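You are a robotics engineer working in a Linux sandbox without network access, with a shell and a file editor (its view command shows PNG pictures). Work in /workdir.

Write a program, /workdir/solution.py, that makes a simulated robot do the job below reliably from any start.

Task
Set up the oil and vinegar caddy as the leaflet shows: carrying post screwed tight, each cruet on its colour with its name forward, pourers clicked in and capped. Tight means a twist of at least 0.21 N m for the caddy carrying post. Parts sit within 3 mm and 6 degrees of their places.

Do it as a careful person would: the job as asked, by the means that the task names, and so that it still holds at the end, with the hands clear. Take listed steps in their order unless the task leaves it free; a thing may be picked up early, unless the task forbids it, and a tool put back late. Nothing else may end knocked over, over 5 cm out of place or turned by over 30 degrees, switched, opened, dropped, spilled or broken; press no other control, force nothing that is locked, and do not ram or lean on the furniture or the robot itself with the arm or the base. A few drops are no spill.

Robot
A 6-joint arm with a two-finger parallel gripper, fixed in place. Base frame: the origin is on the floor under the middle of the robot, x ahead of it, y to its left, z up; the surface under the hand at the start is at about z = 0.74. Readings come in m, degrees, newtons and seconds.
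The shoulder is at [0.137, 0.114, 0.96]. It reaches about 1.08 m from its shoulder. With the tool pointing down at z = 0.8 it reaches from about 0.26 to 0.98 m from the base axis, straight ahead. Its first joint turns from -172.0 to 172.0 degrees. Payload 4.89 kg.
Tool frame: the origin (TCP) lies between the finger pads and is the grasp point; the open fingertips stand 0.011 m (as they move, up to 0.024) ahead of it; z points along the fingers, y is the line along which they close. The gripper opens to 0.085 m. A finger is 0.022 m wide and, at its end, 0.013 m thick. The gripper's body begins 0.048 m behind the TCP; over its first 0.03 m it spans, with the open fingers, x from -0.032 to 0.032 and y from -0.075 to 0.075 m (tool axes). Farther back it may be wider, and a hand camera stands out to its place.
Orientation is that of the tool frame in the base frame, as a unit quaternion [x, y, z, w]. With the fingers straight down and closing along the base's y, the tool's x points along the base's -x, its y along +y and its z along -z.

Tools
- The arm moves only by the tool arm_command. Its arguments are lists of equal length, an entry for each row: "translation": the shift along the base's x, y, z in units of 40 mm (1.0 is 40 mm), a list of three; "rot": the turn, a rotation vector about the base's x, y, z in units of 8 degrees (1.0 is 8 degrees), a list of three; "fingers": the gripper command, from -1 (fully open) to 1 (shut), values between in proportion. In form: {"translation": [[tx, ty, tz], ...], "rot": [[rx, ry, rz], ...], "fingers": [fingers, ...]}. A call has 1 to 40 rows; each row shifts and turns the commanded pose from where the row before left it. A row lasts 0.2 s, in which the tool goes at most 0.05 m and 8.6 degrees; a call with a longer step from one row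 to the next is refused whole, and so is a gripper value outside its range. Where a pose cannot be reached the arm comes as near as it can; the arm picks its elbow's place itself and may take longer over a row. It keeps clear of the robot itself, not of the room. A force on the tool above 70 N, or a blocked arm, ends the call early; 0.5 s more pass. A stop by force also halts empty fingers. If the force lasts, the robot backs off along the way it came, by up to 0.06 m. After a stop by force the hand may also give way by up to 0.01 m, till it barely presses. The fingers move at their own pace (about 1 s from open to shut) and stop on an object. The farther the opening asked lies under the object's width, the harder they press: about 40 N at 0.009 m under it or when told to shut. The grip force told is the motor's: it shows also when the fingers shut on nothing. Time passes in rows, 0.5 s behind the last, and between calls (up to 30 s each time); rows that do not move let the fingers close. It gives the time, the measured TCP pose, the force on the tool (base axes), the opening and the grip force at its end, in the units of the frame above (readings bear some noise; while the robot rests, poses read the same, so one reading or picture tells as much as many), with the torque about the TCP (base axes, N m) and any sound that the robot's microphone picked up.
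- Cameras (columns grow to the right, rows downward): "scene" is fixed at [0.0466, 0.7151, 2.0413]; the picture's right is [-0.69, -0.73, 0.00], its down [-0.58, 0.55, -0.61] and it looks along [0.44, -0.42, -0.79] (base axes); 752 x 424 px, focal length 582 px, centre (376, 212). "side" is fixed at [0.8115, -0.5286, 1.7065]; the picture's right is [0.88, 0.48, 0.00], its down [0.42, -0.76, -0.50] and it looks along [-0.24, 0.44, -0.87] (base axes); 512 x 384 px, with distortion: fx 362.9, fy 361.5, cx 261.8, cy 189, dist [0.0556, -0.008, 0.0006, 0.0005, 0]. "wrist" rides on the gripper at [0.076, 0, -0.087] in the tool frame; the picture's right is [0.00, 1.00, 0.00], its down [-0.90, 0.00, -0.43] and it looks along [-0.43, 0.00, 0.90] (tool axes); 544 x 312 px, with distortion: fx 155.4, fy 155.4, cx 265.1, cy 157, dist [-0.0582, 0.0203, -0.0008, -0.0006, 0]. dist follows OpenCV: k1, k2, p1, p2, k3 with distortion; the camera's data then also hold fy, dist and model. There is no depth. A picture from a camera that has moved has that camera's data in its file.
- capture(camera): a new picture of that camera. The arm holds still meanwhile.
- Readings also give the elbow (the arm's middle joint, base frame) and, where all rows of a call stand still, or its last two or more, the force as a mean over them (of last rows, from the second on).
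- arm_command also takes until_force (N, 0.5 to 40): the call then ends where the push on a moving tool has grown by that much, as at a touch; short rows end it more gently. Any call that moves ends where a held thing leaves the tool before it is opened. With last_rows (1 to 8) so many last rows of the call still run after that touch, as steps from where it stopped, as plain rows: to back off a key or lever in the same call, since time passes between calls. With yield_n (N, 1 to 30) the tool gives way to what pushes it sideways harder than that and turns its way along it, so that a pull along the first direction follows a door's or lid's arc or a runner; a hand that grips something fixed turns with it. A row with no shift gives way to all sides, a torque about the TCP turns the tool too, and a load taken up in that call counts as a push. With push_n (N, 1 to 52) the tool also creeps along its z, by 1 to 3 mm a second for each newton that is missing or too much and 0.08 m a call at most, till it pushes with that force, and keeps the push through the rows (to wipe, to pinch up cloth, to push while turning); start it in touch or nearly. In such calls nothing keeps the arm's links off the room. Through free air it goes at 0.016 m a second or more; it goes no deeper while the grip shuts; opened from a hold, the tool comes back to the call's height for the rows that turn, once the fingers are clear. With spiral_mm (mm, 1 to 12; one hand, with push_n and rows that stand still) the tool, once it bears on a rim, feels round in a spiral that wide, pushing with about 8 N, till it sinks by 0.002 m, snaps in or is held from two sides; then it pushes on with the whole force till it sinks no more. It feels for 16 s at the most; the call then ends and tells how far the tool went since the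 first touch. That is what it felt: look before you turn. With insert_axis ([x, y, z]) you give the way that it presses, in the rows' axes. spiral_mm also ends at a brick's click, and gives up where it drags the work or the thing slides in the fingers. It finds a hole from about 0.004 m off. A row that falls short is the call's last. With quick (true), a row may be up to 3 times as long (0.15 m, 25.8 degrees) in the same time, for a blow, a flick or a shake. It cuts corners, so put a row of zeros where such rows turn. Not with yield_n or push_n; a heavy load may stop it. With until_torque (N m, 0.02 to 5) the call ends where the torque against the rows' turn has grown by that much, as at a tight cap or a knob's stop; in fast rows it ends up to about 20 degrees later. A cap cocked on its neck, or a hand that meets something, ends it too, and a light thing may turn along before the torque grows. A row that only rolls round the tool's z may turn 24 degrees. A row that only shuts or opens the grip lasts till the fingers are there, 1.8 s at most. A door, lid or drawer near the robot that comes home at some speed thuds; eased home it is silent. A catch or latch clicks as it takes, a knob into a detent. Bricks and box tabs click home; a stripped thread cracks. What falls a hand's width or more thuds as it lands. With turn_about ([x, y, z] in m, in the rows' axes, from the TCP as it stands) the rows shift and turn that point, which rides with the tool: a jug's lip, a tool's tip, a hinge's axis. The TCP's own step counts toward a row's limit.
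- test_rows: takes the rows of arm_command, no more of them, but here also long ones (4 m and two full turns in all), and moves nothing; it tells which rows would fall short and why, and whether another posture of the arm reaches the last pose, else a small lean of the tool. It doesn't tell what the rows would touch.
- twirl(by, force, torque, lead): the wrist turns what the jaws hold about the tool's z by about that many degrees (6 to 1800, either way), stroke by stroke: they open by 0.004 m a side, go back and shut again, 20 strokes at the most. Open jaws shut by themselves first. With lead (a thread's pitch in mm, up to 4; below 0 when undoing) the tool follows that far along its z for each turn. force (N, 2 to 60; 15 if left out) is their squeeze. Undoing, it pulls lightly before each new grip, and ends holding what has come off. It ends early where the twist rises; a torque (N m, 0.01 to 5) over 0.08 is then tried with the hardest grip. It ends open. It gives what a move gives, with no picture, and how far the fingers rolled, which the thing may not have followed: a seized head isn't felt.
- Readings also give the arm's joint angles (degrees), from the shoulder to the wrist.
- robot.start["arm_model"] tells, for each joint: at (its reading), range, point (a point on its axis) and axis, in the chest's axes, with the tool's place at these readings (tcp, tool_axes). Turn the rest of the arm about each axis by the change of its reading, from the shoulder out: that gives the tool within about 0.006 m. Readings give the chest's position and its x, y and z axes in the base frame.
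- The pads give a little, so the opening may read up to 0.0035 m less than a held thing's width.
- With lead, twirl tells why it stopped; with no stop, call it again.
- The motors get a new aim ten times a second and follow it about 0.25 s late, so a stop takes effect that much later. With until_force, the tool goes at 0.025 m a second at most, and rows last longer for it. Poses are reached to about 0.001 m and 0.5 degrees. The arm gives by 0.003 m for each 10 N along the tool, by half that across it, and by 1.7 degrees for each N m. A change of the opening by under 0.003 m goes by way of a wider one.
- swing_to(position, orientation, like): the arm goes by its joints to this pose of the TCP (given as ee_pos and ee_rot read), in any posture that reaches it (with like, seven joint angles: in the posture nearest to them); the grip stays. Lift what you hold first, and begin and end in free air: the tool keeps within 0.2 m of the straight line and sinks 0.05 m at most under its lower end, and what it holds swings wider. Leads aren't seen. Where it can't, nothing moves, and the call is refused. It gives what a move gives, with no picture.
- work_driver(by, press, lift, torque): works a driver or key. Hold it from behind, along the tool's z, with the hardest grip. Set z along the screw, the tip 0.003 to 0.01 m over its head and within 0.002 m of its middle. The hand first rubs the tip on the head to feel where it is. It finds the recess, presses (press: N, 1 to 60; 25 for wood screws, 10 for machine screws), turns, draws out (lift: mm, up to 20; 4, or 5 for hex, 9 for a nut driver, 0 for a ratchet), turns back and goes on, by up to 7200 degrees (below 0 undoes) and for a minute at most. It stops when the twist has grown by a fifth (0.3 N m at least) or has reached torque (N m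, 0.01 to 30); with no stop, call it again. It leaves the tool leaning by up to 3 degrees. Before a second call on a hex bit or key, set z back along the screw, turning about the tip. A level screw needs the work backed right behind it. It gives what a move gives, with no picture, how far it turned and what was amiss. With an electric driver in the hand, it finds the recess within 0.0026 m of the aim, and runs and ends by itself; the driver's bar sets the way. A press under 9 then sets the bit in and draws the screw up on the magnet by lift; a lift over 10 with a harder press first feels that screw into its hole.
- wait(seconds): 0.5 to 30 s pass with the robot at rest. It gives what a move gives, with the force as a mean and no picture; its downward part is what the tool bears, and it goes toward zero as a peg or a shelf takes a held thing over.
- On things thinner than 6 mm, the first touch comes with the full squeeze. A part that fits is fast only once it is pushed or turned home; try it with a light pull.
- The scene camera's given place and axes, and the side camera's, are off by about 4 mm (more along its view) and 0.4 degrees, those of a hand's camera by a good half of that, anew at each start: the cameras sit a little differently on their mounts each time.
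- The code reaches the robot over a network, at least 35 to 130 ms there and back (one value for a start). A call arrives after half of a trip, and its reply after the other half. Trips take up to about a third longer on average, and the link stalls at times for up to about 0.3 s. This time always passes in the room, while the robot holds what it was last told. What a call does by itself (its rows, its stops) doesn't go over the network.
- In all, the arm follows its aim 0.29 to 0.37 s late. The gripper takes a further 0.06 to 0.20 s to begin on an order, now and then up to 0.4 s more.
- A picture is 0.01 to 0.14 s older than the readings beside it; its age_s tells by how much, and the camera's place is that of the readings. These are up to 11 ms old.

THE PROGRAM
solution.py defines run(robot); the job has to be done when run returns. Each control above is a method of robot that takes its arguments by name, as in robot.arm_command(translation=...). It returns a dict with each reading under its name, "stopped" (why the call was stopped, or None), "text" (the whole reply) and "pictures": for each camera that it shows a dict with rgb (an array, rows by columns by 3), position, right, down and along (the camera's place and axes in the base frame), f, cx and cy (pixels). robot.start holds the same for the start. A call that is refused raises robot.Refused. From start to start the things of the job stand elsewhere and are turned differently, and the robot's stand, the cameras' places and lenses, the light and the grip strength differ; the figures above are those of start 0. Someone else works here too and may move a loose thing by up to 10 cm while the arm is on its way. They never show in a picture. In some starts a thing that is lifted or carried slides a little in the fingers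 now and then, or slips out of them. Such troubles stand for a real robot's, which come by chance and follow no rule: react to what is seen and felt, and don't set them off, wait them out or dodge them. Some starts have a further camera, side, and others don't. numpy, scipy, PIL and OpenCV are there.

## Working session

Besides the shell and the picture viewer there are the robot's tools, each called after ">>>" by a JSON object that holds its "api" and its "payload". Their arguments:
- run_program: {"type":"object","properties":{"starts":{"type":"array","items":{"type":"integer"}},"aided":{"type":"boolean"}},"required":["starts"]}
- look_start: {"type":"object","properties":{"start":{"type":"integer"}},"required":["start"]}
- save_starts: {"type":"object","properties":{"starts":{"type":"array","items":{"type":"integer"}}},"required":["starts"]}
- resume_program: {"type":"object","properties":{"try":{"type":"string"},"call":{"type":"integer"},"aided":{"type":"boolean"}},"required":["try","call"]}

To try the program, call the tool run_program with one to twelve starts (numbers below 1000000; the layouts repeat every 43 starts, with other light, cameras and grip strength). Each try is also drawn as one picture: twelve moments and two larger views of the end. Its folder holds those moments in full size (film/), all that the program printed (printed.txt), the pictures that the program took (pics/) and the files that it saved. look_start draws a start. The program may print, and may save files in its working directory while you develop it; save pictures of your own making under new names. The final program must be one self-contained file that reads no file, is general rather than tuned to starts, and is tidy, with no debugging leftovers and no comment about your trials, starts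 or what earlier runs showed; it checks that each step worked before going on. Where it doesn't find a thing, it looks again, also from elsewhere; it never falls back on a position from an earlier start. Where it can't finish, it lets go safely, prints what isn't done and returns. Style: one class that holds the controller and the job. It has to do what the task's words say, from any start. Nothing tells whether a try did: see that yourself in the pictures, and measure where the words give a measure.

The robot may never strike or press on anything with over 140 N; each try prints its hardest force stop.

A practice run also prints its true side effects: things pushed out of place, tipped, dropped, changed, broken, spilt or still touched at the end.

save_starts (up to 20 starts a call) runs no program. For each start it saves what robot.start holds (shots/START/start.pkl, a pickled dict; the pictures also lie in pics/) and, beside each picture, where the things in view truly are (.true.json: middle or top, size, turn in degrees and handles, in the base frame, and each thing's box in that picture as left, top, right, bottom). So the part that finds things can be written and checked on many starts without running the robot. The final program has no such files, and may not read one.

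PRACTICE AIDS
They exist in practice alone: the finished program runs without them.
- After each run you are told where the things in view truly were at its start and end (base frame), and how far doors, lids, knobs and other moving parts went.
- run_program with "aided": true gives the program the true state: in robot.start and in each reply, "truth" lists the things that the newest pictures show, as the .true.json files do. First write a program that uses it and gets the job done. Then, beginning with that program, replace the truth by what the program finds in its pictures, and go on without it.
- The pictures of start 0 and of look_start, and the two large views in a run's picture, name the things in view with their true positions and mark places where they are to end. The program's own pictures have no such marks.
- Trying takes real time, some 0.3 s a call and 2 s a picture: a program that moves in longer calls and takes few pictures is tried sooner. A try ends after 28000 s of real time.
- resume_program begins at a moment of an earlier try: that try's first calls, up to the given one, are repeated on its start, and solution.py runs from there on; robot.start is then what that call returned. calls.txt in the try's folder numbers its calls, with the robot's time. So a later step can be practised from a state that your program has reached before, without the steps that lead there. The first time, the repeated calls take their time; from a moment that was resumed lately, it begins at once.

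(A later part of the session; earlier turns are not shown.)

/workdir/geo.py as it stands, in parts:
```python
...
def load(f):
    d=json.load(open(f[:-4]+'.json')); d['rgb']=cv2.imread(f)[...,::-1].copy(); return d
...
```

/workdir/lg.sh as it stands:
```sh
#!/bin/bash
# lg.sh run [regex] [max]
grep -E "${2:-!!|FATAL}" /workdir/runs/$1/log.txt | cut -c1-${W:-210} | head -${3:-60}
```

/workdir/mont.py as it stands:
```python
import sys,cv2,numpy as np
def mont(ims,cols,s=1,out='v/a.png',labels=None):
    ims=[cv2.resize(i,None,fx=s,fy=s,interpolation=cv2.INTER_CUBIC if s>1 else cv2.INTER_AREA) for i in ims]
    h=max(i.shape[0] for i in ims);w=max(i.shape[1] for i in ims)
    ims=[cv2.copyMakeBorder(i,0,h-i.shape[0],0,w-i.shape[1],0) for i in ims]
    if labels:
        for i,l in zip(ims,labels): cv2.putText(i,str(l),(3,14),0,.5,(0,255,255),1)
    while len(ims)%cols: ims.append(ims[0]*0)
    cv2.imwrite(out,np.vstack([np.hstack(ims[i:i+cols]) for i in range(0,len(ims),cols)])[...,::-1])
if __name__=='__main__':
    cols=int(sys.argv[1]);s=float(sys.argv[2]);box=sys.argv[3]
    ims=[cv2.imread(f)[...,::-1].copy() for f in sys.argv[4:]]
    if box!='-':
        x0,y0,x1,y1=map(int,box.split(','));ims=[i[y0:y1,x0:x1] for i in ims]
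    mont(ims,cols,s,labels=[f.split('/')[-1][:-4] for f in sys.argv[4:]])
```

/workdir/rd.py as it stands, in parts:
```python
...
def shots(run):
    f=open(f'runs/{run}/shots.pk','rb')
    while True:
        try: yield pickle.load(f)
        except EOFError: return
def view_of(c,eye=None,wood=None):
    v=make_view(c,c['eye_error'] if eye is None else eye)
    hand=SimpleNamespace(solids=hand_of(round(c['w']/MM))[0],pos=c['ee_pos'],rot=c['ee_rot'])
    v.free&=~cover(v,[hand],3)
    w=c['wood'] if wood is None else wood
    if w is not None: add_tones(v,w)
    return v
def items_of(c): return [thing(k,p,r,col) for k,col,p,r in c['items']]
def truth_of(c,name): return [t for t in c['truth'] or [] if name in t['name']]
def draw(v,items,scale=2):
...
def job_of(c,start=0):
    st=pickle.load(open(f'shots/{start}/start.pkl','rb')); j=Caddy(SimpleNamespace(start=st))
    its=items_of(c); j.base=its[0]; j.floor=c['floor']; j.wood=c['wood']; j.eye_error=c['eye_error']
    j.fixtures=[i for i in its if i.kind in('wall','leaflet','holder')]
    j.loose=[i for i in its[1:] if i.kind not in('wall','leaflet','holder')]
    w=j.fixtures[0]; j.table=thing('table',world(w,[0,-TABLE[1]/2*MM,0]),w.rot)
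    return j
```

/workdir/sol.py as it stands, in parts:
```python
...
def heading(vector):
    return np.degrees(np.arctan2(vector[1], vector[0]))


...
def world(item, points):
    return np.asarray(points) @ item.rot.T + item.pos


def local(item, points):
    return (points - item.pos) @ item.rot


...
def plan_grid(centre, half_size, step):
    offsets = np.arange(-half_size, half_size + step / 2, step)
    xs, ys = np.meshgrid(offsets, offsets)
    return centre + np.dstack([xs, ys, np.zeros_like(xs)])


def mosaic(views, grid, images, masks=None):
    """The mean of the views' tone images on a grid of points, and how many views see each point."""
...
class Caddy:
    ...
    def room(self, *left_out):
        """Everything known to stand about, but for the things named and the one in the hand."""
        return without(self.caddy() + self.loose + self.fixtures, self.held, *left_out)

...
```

View /workdir/v/a.png

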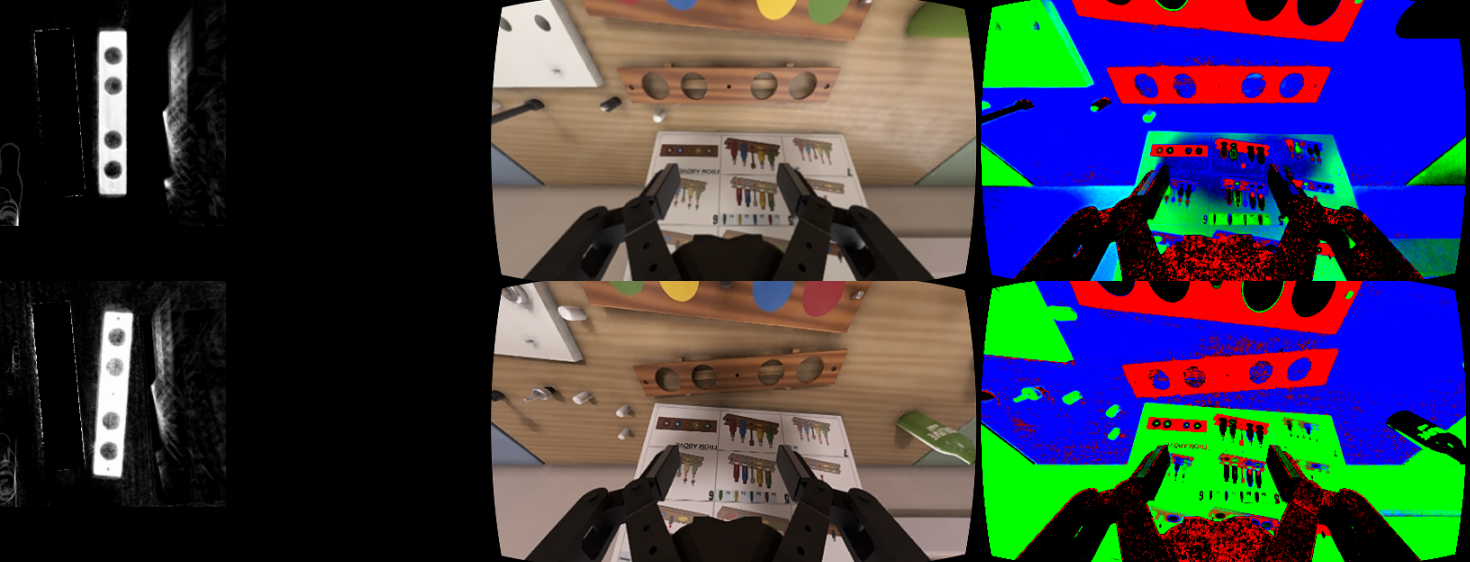

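```bash
cd /workdir && ./lg.sh 018_start0 . 2000 | sed -n '/twirl/,/inspect cruet-green/p' | head -20;  grep -n "snap\|heard" runs/01[0-4]*/log.txt | cut -c1-220 | head; grep -h -B3 -A3 "heard" runs/018_start2/log.txt | grep -v "held\|pick" | cut -c1-170 | head -30
```

```text
[163|52]      . twirl {'by': 1800, 'force': 15, 'torque': 0.32, 'lead': 1.0} [543.9 123.  928.1] F [-0.5, 0.7, 0.1] w 0.0445 fingers rolled: 1050.0 | strokes: 7
[164|52]      . twirl {'by': 1800, 'force': 15, 'torque': 0.32, 'lead': 1.0} [545.  123.2 927.7] F [-0.2, -0.4, 0.8] w 0.0445 fingers rolled: 408.0 | strokes: 5 | stopped: the twist at the wrist rose to the tor
[201|52] twist_taken 0.207
[202|52]      . twirl {'by': 1800, 'force': 15, 'torque': 0.32, 'lead': 1.0} [544.7 123.  928.8] F [0.4, -0.1, -0.1] w 0.044 fingers rolled: 0.0 | strokes: 2 | stopped: the twist at the wrist rose to the torque
[235|52] twist_taken 0.200
[236|52]      . twirl {'by': 1800, 'force': 15, 'torque': 0.32, 'lead': 1.0} [544.9 122.9 928.9] F [-0.8, -0.1, 0.3] w 0.0443 fingers rolled: 0.0 | strokes: 2 | stopped: the twist at the wrist rose to the torqu
[284|52] twist_taken 0.203
[286|52] set_in ('post', None, 0) miss -0.1 fast False base@[543.3 123.2 775.9] t0 L0.00 S0.00 err[-0.7  0.2 -0.1] t0 dyaw 0.4
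[290|54] check_seat off [0.2 0.2 0.7] post@[543.5 123.4 865.4] t0 L0.52 S0.88 err[-0.5  0.4 -0.6] t0
[297|55] pick post gap 12 tilt 0 w 29.9 F 39.7 inhand [  0.8   0.  123.8]
[298|55]      . twirl {'by': 1800, 'force': 15, 'torque': 0.32, 'lead': 1.0} [544.4 122.8 924.8] F [0.5, -0.4, 0.4] w 0.0445 fingers rolled: 0.0 | strokes: 2 | stopped: the twist at the wrist rose to the torque
[309|55] twist_taken 0.287
[315|57] check_seat off [ 0.3 -0.   0.3] post@[543.7 123.4 865.4] t0 L0.55 S0.83 err[-0.3  0.4 -0.6] t0
[315|57] mount ('post', None, 0) t 648.0 cpu 35
[319|59] inspect cruet-green@[727.2 550.6 800.9] t0 L0.63 S0.85 err[-0.8  0.6 -0.1] t0 dyaw 105.0
runs/013_start0/log.txt:22:step t 33.9 [0.5444, 0.4566, 0.8858] e [0.9 0.4 0.6] [0.11 0.11 0.  ] F [-1.4, -0.2, 2.8] T [0.02, 0.05, 0.0] w 0.0236 40.4 mean force: [-0.77, 0.16, 2.75] | heard: snap
runs/013_start0/log.txt:85:insert t 124.3 [0.6572, 0.3492, 0.8861] e [-1.7  0.   3. ] [ 0.11 -0.11  0.  ] F [0.8, 0.2, -1.1] T [0.05, -0.04, 0.0] w 0.0237 39.8 heard: snap | stopped in row 21: the force on the tool chang
[411|106] inspect pourer@[ 399.8 -252.8  763.6] t0 L0.76 S0.71 err[ 0.8 -0.8 -0.4] t0
[426|108]      .  {'until_force': 4} [ 344.9 -427.9  909. ] F [0.0, -0.8, 0.6] w 0.0237 heard: snap | stopped in row 22: touch
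[427|108]      .  {'push_n': 15} [ 345.2 -428.4  909. ] F [-2.2, 2.8, 14.4] w 0.0237 
[430|108] set_in ('pourer', 'green', -127) miss 2.1 fast True base@[ 435.6 -336.7  775.6] t0 L0.00 S0.00 err[ 1.6  0.3 -0.4] t0 dyaw 0.2
[434|110] check_seat off [-0.2  0.8  0.6] pourer@[ 345.2 -426.6  893.6] t0 L0.53 S0.72 err[ 1.2  0.4 -0.4] t0
--
[440|113] inspect pourer@[ 395.1 -494.1  763.6] t0 L0.79 S0.82 err[ 1.1 -1.1 -0.4] t0
[455|115]      .  {'until_force': 4} [ 392.3 -379.2  908.1] F [0.3, -0.1, 0.4] w 0.0237 heard: snap | stopped in row 24: touch
[456|115]      .  {'push_n': 15} [ 392.4 -379.5  908. ] F [-0.3, 0.8, 13.2] w 0.0237 
[459|115] set_in ('pourer', 'yellow', -60) miss 0.2 fast True base@[ 435.5 -336.7  775.6] t0 L0.00 S0.00 err[ 1.5  0.3 -0.4] t0 dyaw 0.3
[463|117] check_seat off [0.4 1.6 1. ] pourer@[ 393.1 -377.7  893.6] t0 L0.62 S0.62 err[ 1.1  0.3 -0.4] t0
--
[563|152] inspect pourer@[ 166.9 -534.   763.6] t0 L0.70 S0.85 err[-177.1 -107.  -130.4] t0
[578|154]      .  {'until_force': 4} [ 479.2 -291.8  908.4] F [-0.8, 0.0, -0.5] w 0.0239 heard: snap | stopped in row 24: touch
[579|154]      .  {'push_n': 15} [ 479.7 -292.3  908.3] F [-2.8, -1.0, 14.1] w 0.0239 
[582|154] set_in ('pourer', 'blue', 60) miss 0.1 fast True base@[ 435.2 -336.9  775.6] t0 L0.00 S0.00 err[ 1.2  0.1 -0.4] t0 dyaw 0.3
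[586|156] check_seat off [ 0.7 -0.8  1.1] pourer@[ 479.8 -293.3  893.6] t0 L0.71 S0.77 err[87.8 84.7 -0.4] t0
```

```bash
cd /workdir && rm -f v/a.png && cat > t19.py <<'E'
from rd import *
from mont import mont
ims=[]
for run,st in (('018_start16',16),('018_start25',25)):
    S=[c for i,c in enumerate(shots(run)) if i<31]
    j=job_of(S[30],st); V=[view_of(c) for c in S[9:30]]
    T=truth_of(S[20],'rail') or truth_of(S[19],'rail'); ctr=np.array(T[0]['centre'])+[0,0,.0035]
    v=min(V,key=lambda v:np.linalg.norm(v.eye-ctr)); ims.append(draw(v,j.room()+[j.table],1))
    print([(i.kind,local(j.table,i.pos),heading(i.rot[:,0])) for i in j.fixtures],[(i.kind,local(j.table,i.pos)) for i in items_of(S[9]) if i.kind=='leaflet'])
    if st==25:
        v=min(V,key=lambda v:np.linalg.norm(v.eye-[.64,-.2,.8])); ims.append(draw(v,j.room(),1))
S=[c for i,c in enumerate(shots('018_start2')) if i==156]
ims.append(draw(view_of(S[0]),items_of(S[0]),1))
mont(ims,2,1.3)
E
python t19.py
```

```text
[('wall', array([0.  , 0.29, 0.  ]), np.float64(-90.0156000830964)), ('leaflet', array([-0.  , -0.04,  0.  ]), np.float64(-90.3411579213337)), ('holder', array([ 0.34, -0.07,  0.  ]), np.float64(-90.03949763569403))] [('leaflet', array([ 0.01, -0.03,  0.  ]))]
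[('wall', array([-0.  ,  0.29,  0.  ]), np.float64(-89.97502095547543)), ('leaflet', array([-0.01, -0.03,  0.  ]), np.float64(-86.19322707092485)), ('holder', array([ 0.37, -0.09,  0.  ]), np.float64(-95.92546731996808))] [('leaflet', array([-0.01, -0.02,  0.  ]))]
```

View /workdir/v/a.png

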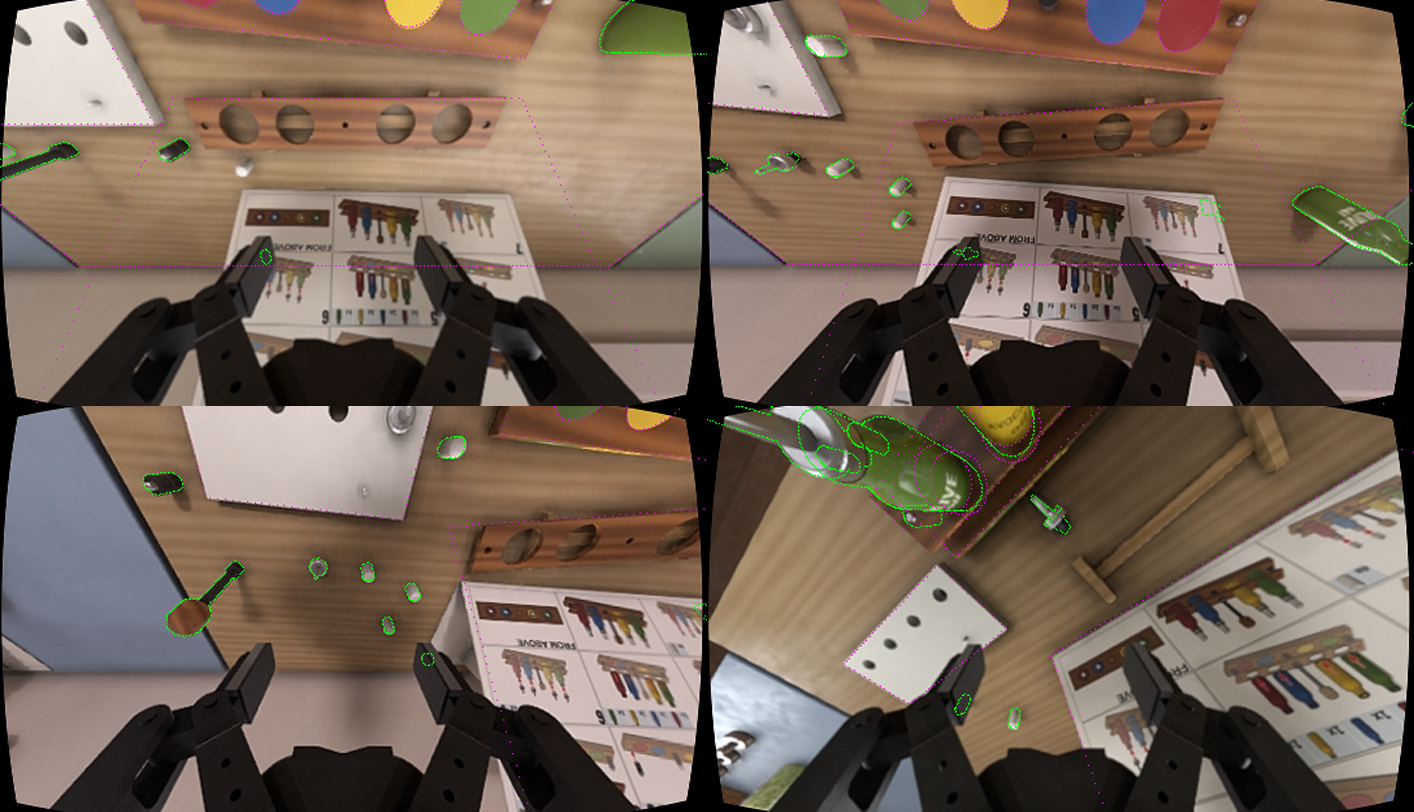

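```bash
cd /workdir && rm -f v/a.png && cat > t19.py <<'E'
from rd import *
from mont import mont
import json,glob
for s in range(32):
    T={}
    for f in glob.glob(f'shots/{s}/**/*.true.json',recursive=True):
        for t in json.load(open(f))['things']: T[(t['name'],tuple(t['centre']))]=t
    odd=[f"{t['name'].split()[-1]} z{t['foot_top_z']} t{t['tilt']}" for t in T.values() if (t['tilt']>2 or t['foot_top_z'][0]>.7405) and not (t['name'].endswith('rail') and t['foot_top_z'][0]==.754 and t['tilt']<1)]
    if odd or len(T)!=16: print(s,len(T),odd)
ims=[]
def plan(V,item,z,half,step=.0005):
    g=world(item,plan_grid(np.array([0,0,z]),half,step)); V=sorted(V,key=lambda v:np.linalg.norm(v.eye[:2]-item.pos[:2]))[:2]
    return np.uint8(np.dstack([mosaic(V,g,[v.rgb[...,k] for v in V])[0] for k in range(3)])*255)
for run,st in (('018_start0',0),('018_start1',1)):
    S=list(shots(run)); r=[i for i in items_of(S[31]) if i.kind=='rail'][0]; h=[i for i in items_of(S[31]) if i.kind=='holder'][0]
    V=[view_of(c) for c in S if 'survey' in c['who'] and c['call']>400][:21]
    ims+=[plan(V,r,0,.12)[100:380],plan(V,h,.018,.12)[100:380]]
S=[c for i,c in enumerate(shots('018_start25')) if i<31]; h=[i for i in items_of(S[30]) if i.kind=='holder'][0]
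ims+=[plan([view_of(c) for c in S[9:30]],h,.018,.12)[100:380]]
mont(ims,2,1.2)
E
python t19.py
```

```text
2 16 ['post z[0.746, 0.788] t90']
4 16 ['post z[0.729, 0.778] t87']
5 16 ['post z[0.733, 0.794] t98']
7 16 ['post z[0.745, 0.792] t95']
9 16 ['post z[0.747, 0.798] t83']
16 16 ['pourer z[0.735, 0.768] t90']
18 16 ['post z[0.729, 0.777] t87']
19 16 ['post z[0.733, 0.798] t102']
23 16 ['post z[0.746, 0.788] t90', 'pourer z[0.733, 0.776] t69']
25 16 ['pourer z[0.744, 0.792] t0']
26 16 ['post z[0.747, 0.797] t83']
29 16 ['post z[0.729, 0.777] t87', 'pourer z[0.736, 0.768] t90']
30 16 ['pourer z[0.735, 0.768] t90']
```

View /workdir/v/a.png

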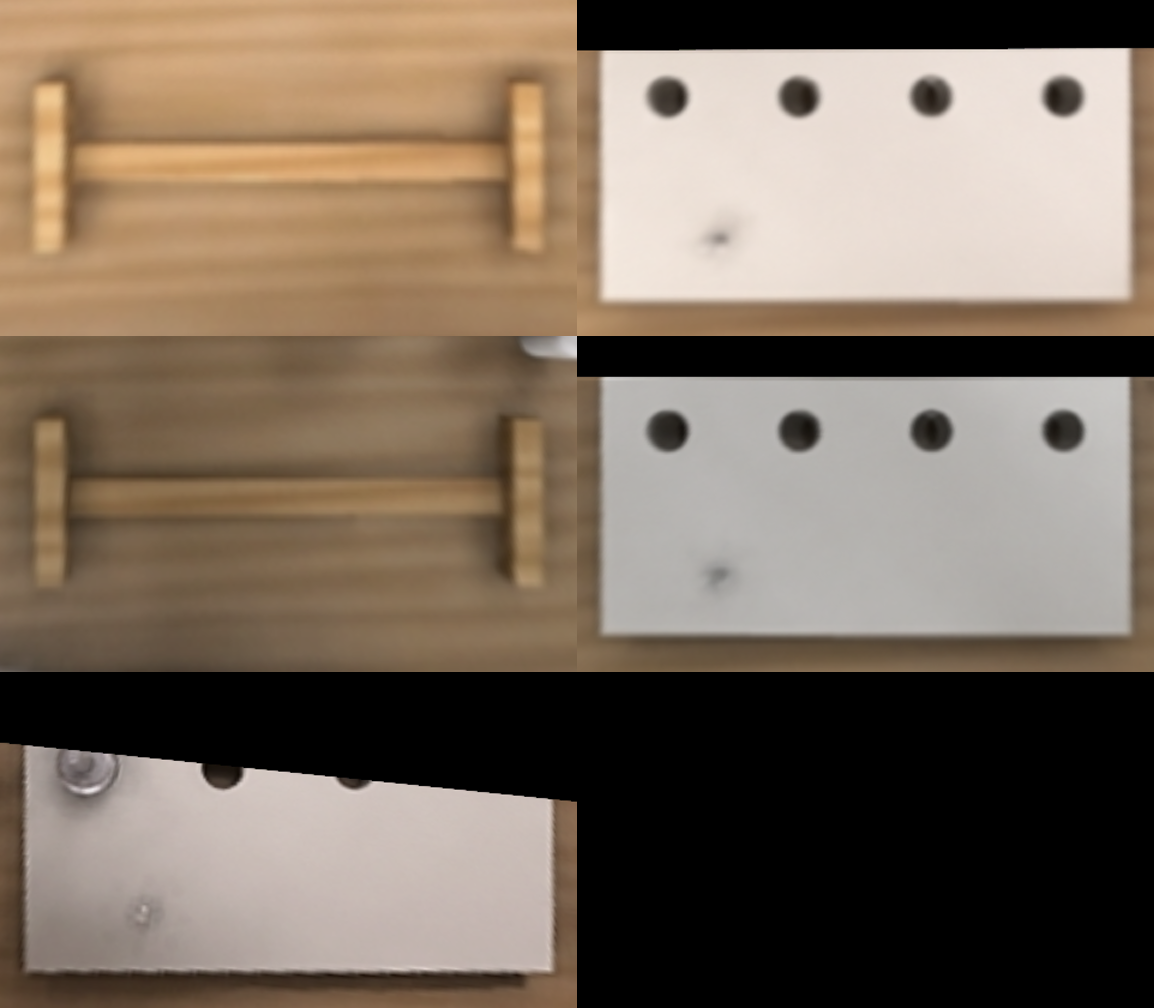

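```bash
cd /workdir && cat > held.sh <<'E'
#!/bin/bash
grep -H "held " runs/$1*/log.txt | python3 -c "
import sys,re
n=0
for l in sys.stdin:
    m=re.search(r't(\d+) L.*err\[(.*)\] t(\d+)',l)
    if not m: continue
    e=[float(x) for x in m[2].split()]; n+=1
    if (max(map(abs,e))>1.8 or abs(int(m[1])-int(m[3]))>1) and max(map(abs,e))<40: print(l.strip().replace('runs/','').replace('/log.txt','').replace('L0.00 S0.00',''))
print(n)"
E
chmod +x held.sh; ./held.sh 018; grep -h "left the tool\|thud" runs/01[5-8]*/log.txt | head
```

```text
42
```

```bash
cd /workdir && ls && wc -l src/*.py dev.py && cat src/a_shapes.py
```

```text
__pycache__
build.sh
cal.py
cal6.pkl
crop.py
dev.py
ed.py
ex.py
geo.py
held.sh
lg.sh
lib.py
mont.py
pics
rd.py
runs
shots
sol.py
solution.py
src
start0
t10.py
t11.py
t12.py
t13.py
t14.py
t15.py
t16.py
t17.py
t18.py
t19.py
t2.py
t3.py
t4.py
t5.py
t6.py
t7.py
t8.py
t9.py
tr.py
v
  325 src/a_shapes.py
  318 src/b_vision.py
  200 src/c_arm.py
  238 src/d_see.py
  445 src/e_job.py
   71 dev.py
 1597 total
"""Sets up the oil and vinegar caddy: pillars, rail, post, cruets, pourers and caps.

Every thing is a set of convex solids. The same solids serve to find it in the hand camera's
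pictures, to tell what hides it, and to keep the hand clear of it.
"""
from functools import lru_cache
from itertools import product
from types import SimpleNamespace

import cv2
import numpy as np
from scipy.spatial import ConvexHull
from scipy.spatial.transform import Rotation

MM = 0.001
UP = np.array([0.0, 0.0, 1.0])
STILL = [0.0, 0.0, 0.0]
TABLE_HEIGHT = 0.74
OPEN = 0.085
SIDES = 24

# Round parts from the foot up, in mm: (from height, to height, lower radius, upper radius, tone).
ROUND = {
    "pillar": [(0, 32, 8.6, 8.6, "dark"), (32, 40, 3.4, 3.4, "steel")],
    "post": [(0, 14, 9.3, 9.3, "dark"), (14, 95, 5.5, 5.5, "dark"), (95, 101, 11, 15, "brown"),
             (101, 121, 15, 15, "brown"), (121, 129, 15, 10, "brown")],
    "cruet": [(0, 86, 21.5, 21.5, "own"), (86, 102, 21.5, 12.3, "own"), (102, 122, 12.3, 12.3, "own")],
    "pourer": [(0, 13, 4.5, 7.5, "grey"), (13, 19, 11.5, 11.5, None), (19, 23, 11.5, 11.5, "steel"),
               (23, 48, 3.7, 2.6, "steel")],
    "cap": [(0, 24, 8.2, 8.2, "white"), (24, 29, 8.2, 4.5, "white")],
}
# Flat things: length, width and thickness in mm.
FLAT = {"base": (368, 80, 22), "rail": (360, 58, 7), "holder": (220, 108, 18), "table": (1160, 575, 0)}
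TABLE = FLAT["table"][:2]
# Places along the base in mm, from left to right as seen from its front.
DISCS = {"green": -127, "yellow": -60, "blue": 60, "red": 127}
PINS = (-168, 168)
DISC_RADIUS, HOLE_RADIUS = 26, 23.3
CRADLE_HEIGHT = 14
# The leaflet's half width, how far it leans back and its height, in mm.
LEAFLET = (210, 155, 260)
# Paint colours as (log red/green, log green/blue).
PAINTS = {"green": (-0.18, 0.60), "yellow": (0.15, 0.92), "blue": (-0.26, -0.36), "red": (0.78, 0.02)}
# The print on the cruets: the heights of its two lines and of blank strips beside them, in mm, and
# how many degrees each line runs to either side of the front.
LINES, BLANKS = ((61, 71), (50, 56)), ((74, 80), (43, 47))
SPANS = {"green": (46, 19), "yellow": (47, 19), "blue": (44, 32), "red": (51, 32)}
# Where to grip, in mm: heights on the part (the usual one first), its width there, and how far the
# fingertips go past that height.
GRIPS = {
    "pillar": ((22, 25), 17.5, 10),
    "post": ((111, 108), 30, 10),
    "cruet": ((112, 110), 24.5, 9),
    "pourer": ((18, 21), 23.5, 3.5),
    "cap": ((16, 19), 16.5, 8),
    "rail": ((3.5,), 58, 7),
}
# How far each part slides in or on, in mm, and the push that seats it, in N.
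FITS = {"pillar": (14, 10), "rail": (18, 10), "post": (7, 8), "cruet": (39, 8), "pourer": (14, 15), "cap": (23, 6)}
# Heights of the seated parts' feet over the base's foot, in mm.
SEATS = {"pillar": 22, "rail": 54, "post": 61, "cruet": 22, "pourer": 130, "cap": 155}
# The leaflet's steps in their order: (part, the colour that it belongs to, its place along the base).
STEPS = ([("pillar", None, at) for at in PINS] + [("rail", None, 0), ("post", None, 0)]
         + [(kind, colour, at) for kind in ("cruet", "pourer", "cap") for colour, at in DISCS.items()])
THREAD_DEPTH, CADDY_HEIGHT = 4.3 * MM, 195 * MM
TIGHT, TWIST = 0.21, 0.32
CAMERA = np.array([0.076, 0.0, -0.087])
CAMERA_AXES = np.array([[0, 1, 0], [-0.903, 0, -0.43], [-0.43, 0, 0.903]])
YAWS = np.arange(0, 360, 10)


def unit(vector):
    return vector / np.maximum(np.linalg.norm(vector, axis=-1, keepdims=True), 1e-12)


def ramp(value, start, end):
    return np.clip((value - start) / (end - start), 0, 1)


def turn(axis, degrees):
    return Rotation.from_rotvec(np.asarray(axis, float) * np.radians(degrees)).as_matrix()


def rotvec(rot):
    return Rotation.from_matrix(rot).as_rotvec(degrees=True)


def wrap(degrees):
    return (degrees + 180) % 360 - 180


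def heading(vector):
    return np.degrees(np.arctan2(vector[1], vector[0]))


def flat(vector):
    return vector * [1, 1, 0]


def frame_along(axis):
    """The smallest rotation that takes the vertical to this axis."""
    pivot = np.cross(UP, axis)
    return turn(unit(pivot), np.degrees(np.arctan2(np.linalg.norm(pivot), axis[2])))


def pointing(yaws, tilts):
    """Tool frames with the fingers down: the camera faces back along the yaw, and they tilt away from it."""
    angles = np.stack(np.broadcast_arrays(180 - np.asarray(tilts, float), yaws), axis=-1)
    return Rotation.from_euler("yz", angles, degrees=True).as_matrix()


def circle(radius, z, x=0.0, count=SIDES):
    angles = np.arange(count) * 2 * np.pi / count
    return np.c_[x + radius * np.cos(angles), radius * np.sin(angles), np.full(count, z)] * MM


def rectangle(x0, x1, y0, y1, z):
    return np.array([[x0, y0, z], [x1, y0, z], [x1, y1, z], [x0, y1, z]]) * MM


def solid(lower, upper):
    """The convex solid between two rings: its corners and a fixed number of bounding planes."""
    corners = np.r_[lower, upper]
    planes = np.unique(ConvexHull(corners).equations.round(5), axis=0)
    return SimpleNamespace(corners=corners, planes=np.resize(planes, (SIDES + 2, 4)))


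def block(x0, x1, y0, y1, z0, z1):
    return solid(rectangle(x0, x1, y0, y1, z0), rectangle(x0, x1, y0, y1, z1))


def peg(radius, z0, z1, x=0.0):
    return solid(circle(radius, z0, x), circle(radius, z1, x))


def subdivide(ring, spacing):
    """Points along a closed polygon, and the index of the side that each lies on."""
    steps = np.roll(ring, -1, axis=0) - ring
    ends = np.r_[0, np.cumsum(np.linalg.norm(steps, axis=1))]
    count = max(int(ends[-1] / spacing), 4)
    along = (np.arange(count) + 0.5) * ends[-1] / count
    side = np.searchsorted(ends, along) - 1
    return side, (along - ends[side]) / np.diff(ends)[side]


def between(ring, side, share):
    return ring[side] + share[:, None] * (np.roll(ring, -1, axis=0) - ring)[side]


def skin(body, spacing):
    """Points spread over a solid's surface."""
    lower, upper = np.split(body.corners, 2)
    levels = int(np.linalg.norm(upper - lower, axis=1).max() / spacing) + 2
    rings = [lower + share * (upper - lower) for share in np.linspace(0, 1, levels)]
    for ring in (lower, upper):
        middle = ring.mean(0)
        levels = int(np.linalg.norm(ring - middle, axis=1).min() / spacing) + 1
        rings += [middle + share * (ring - middle) for share in (np.arange(levels) + 0.3) / levels]
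    corners = [ring for ring in rings if len(ring) == 4]
    return np.concatenate(corners + [between(ring, *subdivide(ring, spacing)) for ring in rings])


@lru_cache(maxsize=None)
def solids_of(kind):
    if kind in ROUND:
        return [solid(circle(r0, h0), circle(r1, h1)) for h0, h1, r0, r1, _ in ROUND[kind]]
    if kind == "leaflet":
        half, lean, height = LEAFLET
        return [solid(rectangle(-half, half, 0, lean + 60, 0), rectangle(-half, half, lean, lean + 5, height))]
    if kind == "table":
        return [block(-TABLE[0] / 2, TABLE[0] / 2, -TABLE[1] / 2, TABLE[1] / 2, -30, 0)]
    if kind == "clutter":
        return [block(-900, 900, -700, 700, -200, 0)]
    if kind == "stack":
        length, width, _ = FLAT["base"]
        return [block(-length / 2, length / 2, -width / 2, width / 2, 0, CADDY_HEIGHT / MM)]
    if kind == "wall":
        return [block(-1500, 1500, 0, 300, -100, 1200)]
    if kind == "studs":
        top = FLAT["base"][2]
        return [peg(9, top, top + 32), peg(3, top + 32, top + 50)] + [peg(3.7, top, top + 14, x) for x in PINS]
    length, width, top = FLAT[kind]
    return [block(-length / 2, length / 2, -width / 2, width / 2, 0, top)] + (solids_of("studs") if kind == "base" else [])


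@lru_cache(maxsize=None)
def edges_of(kind):
    """A flat thing's upper edges: points, outward normals, and how deep the wall under each goes."""
    if kind == "leaflet":
        half, lean, height = LEAFLET
        ring = np.array([[-half, 0, 0], [half, 0, 0], [half, lean, height], [-half, lean, height]]) * MM
        rings = [(ring, 0)]
    else:
        length, width, top = FLAT[kind]
        rings = [(rectangle(-length / 2, length / 2, -width / 2, width / 2, top), top * (kind == "rail"))]
        if kind == "base":
            rings += [(circle(DISC_RADIUS, top, x, 48), 0) for x in DISCS.values()]
        if kind == "rail":
            rings += [(circle(HOLE_RADIUS, top, x, 48)[::-1], top) for x in DISCS.values()]
    points, tangents, depths = [], [], []
    for ring, depth in rings:
        side, share = subdivide(ring, (8 if len(ring) == 4 else 3) * MM)
        points.append(between(ring, side, share))
        tangents.append(unit(np.roll(ring, -1, axis=0) - ring)[side])
        depths.append(np.full(len(side), depth * MM))
    return np.concatenate(points), np.concatenate(tangents), np.concatenate(depths)


@lru_cache(maxsize=None)
def probes_of(kind):
    """Points inside a round part, section by section: (tone, points, share of its outline's area)."""
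    groups = []
    for h0, h1, r0, r1, tone in ROUND[kind]:
        area = (h1 - h0 + 0.5 * r1) * (r0 + r1)
        index = np.arange(int(np.clip(area / 20, 6, 40)))
        level = (index + 0.5) / len(index)
        radius = (r0 + level * (r1 - r0)) * np.sqrt((index * 0.755 + 0.3) % 1) * 0.9
        points = np.c_[radius * np.cos(index * 2.4), radius * np.sin(index * 2.4), h0 + level * (h1 - h0)]
        if tone:
            groups.append((tone, points * MM, area))
    return groups


def length_of(kind):
    return ROUND[kind][-1][1] * MM


def fingertip_reach(opening):
    """How far the fingertips stand ahead of the TCP."""
    return -0.033 + np.sqrt(0.0572 ** 2 - (opening / 2 - 0.0055) ** 2)


@lru_cache(maxsize=None)
def hand_of(opening_mm):
    """The hand in the tool frame: the solids that the camera sees, and points all over it."""
    inner, tip = opening_mm / 2, fingertip_reach(opening_mm * MM) / MM
    fingers, links = [], []
    for mirror in ([1, 1, 1], [1, -1, 1]):
        fingers.append(solid(rectangle(-11, 11, inner, inner + 13, tip) * mirror,
                             rectangle(-11.5, 11.5, inner, inner + 16, tip - 38) * mirror))
        links.append(solid(rectangle(-15, 15, inner, inner + 31, tip - 38) * mirror,
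                           rectangle(-19, 19, min(inner, 20), 76, -47) * mirror))
    palm = [block(-19, 19, -76, 76, -100, -47), block(-32, 32, -42, 42, -100, -47)]
    rest = [peg(40, -215, -100), block(-56, -30, -19, 19, -122, -83), block(30, 99, -18, 18, -128, -82),
            peg(62, -300, -205)]
    points = [skin(body, spacing * MM) for bodies, spacing in ((fingers, 4.5), (links, 8), (palm + rest[:3], 12),
                                                               (rest[3:], 25)) for body in bodies]
    return fingers + links + palm, np.concatenate(points)


def thing(kind, pos, rot, colour=None):
    """Something in the room: pos is the middle of its foot, the third column of rot its axis."""
    return SimpleNamespace(kind=kind, solids=solids_of(kind), pos=np.array(pos, float), rot=np.array(rot, float),
                           colour=colour)


def without(items, *left_out):
    return [item for item in items if all(item is not other for other in left_out)]


def world(item, points):
    return np.asarray(points) @ item.rot.T + item.pos


def local(item, points):
    return (points - item.pos) @ item.rot


def middle_of(item):
    return world(item, UP * (length_of(item.kind) / 2 if item.kind in ROUND else 0))


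def is_standing(item):
    return item.rot[2, 2] > 0.97


def obstacles(items):
    """The planes and bounding boxes of the things' solids, in the base frame."""
    planes, corners = [np.zeros((0, SIDES + 2, 4))], []
    for item in items:
        for body in item.solids:
            normals = body.planes[:, :3] @ item.rot.T
            planes.append(np.c_[normals, body.planes[:, 3] - normals @ item.pos][None])
            corners.append(world(item, body.corners))
    return SimpleNamespace(planes=np.concatenate(planes),
                           low=np.reshape([points.min(0) for points in corners], (-1, 3)),
                           high=np.reshape([points.max(0) for points in corners], (-1, 3)))


def distance(scene, points, limit):
    """The least distance from the points to the obstacles, up to a limit; below 0 inside them."""
    least = limit
    near = ((scene.low - limit < points.max(0)) & (scene.high + limit > points.min(0))).all(1)
    for planes, low, high in zip(scene.planes[near], scene.low[near], scene.high[near]):
        close = points[points[:, 2] < high[2] + limit]
        close = close[((close > low - limit) & (close < high + limit)).all(1)]
        if len(close):
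            least = min(least, (close @ planes[:, :3].T + planes[:, 3]).max(1).min())
    return least


def hidden(planes, eye, points, spare=0.004):
    """Which points lie behind one of the solids, as seen from the eye."""
    rays = points - eye
    ends = 1 - spare / np.linalg.norm(rays, axis=1)
    result = np.zeros(len(points), bool)
    for body in planes:
        slope = rays @ body[:, :3].T
        cut = -(body[:, :3] @ eye + body[:, 3]) / np.where(slope == 0, 1e-12, slope)
        enter = np.maximum(np.where(slope < 0, cut, 0).max(1), 0)
        result |= enter < np.minimum(np.where(slope >= 0, cut, 9).min(1), ends)
    return result


@lru_cache(maxsize=None)
def skin_of(kind):
    return np.concatenate([skin(body, 6 * MM) for body in solids_of(kind)])


def pad_point(width, tilt, bite):
    """The middle, in the tool frame, of the level line across a pad that lies bite over its lowest corner."""
    half, tip = 11 * MM, fingertip_reach(width)
    sine, cosine = abs(np.sin(np.radians(tilt))), np.cos(np.radians(tilt))
    across = min(bite / max(sine, 1e-6), 2 * half)
    return np.array([np.sign(tilt) * (half - across / 2), 0, tip - (2 * bite - across * sine) / cosine / 2])
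```

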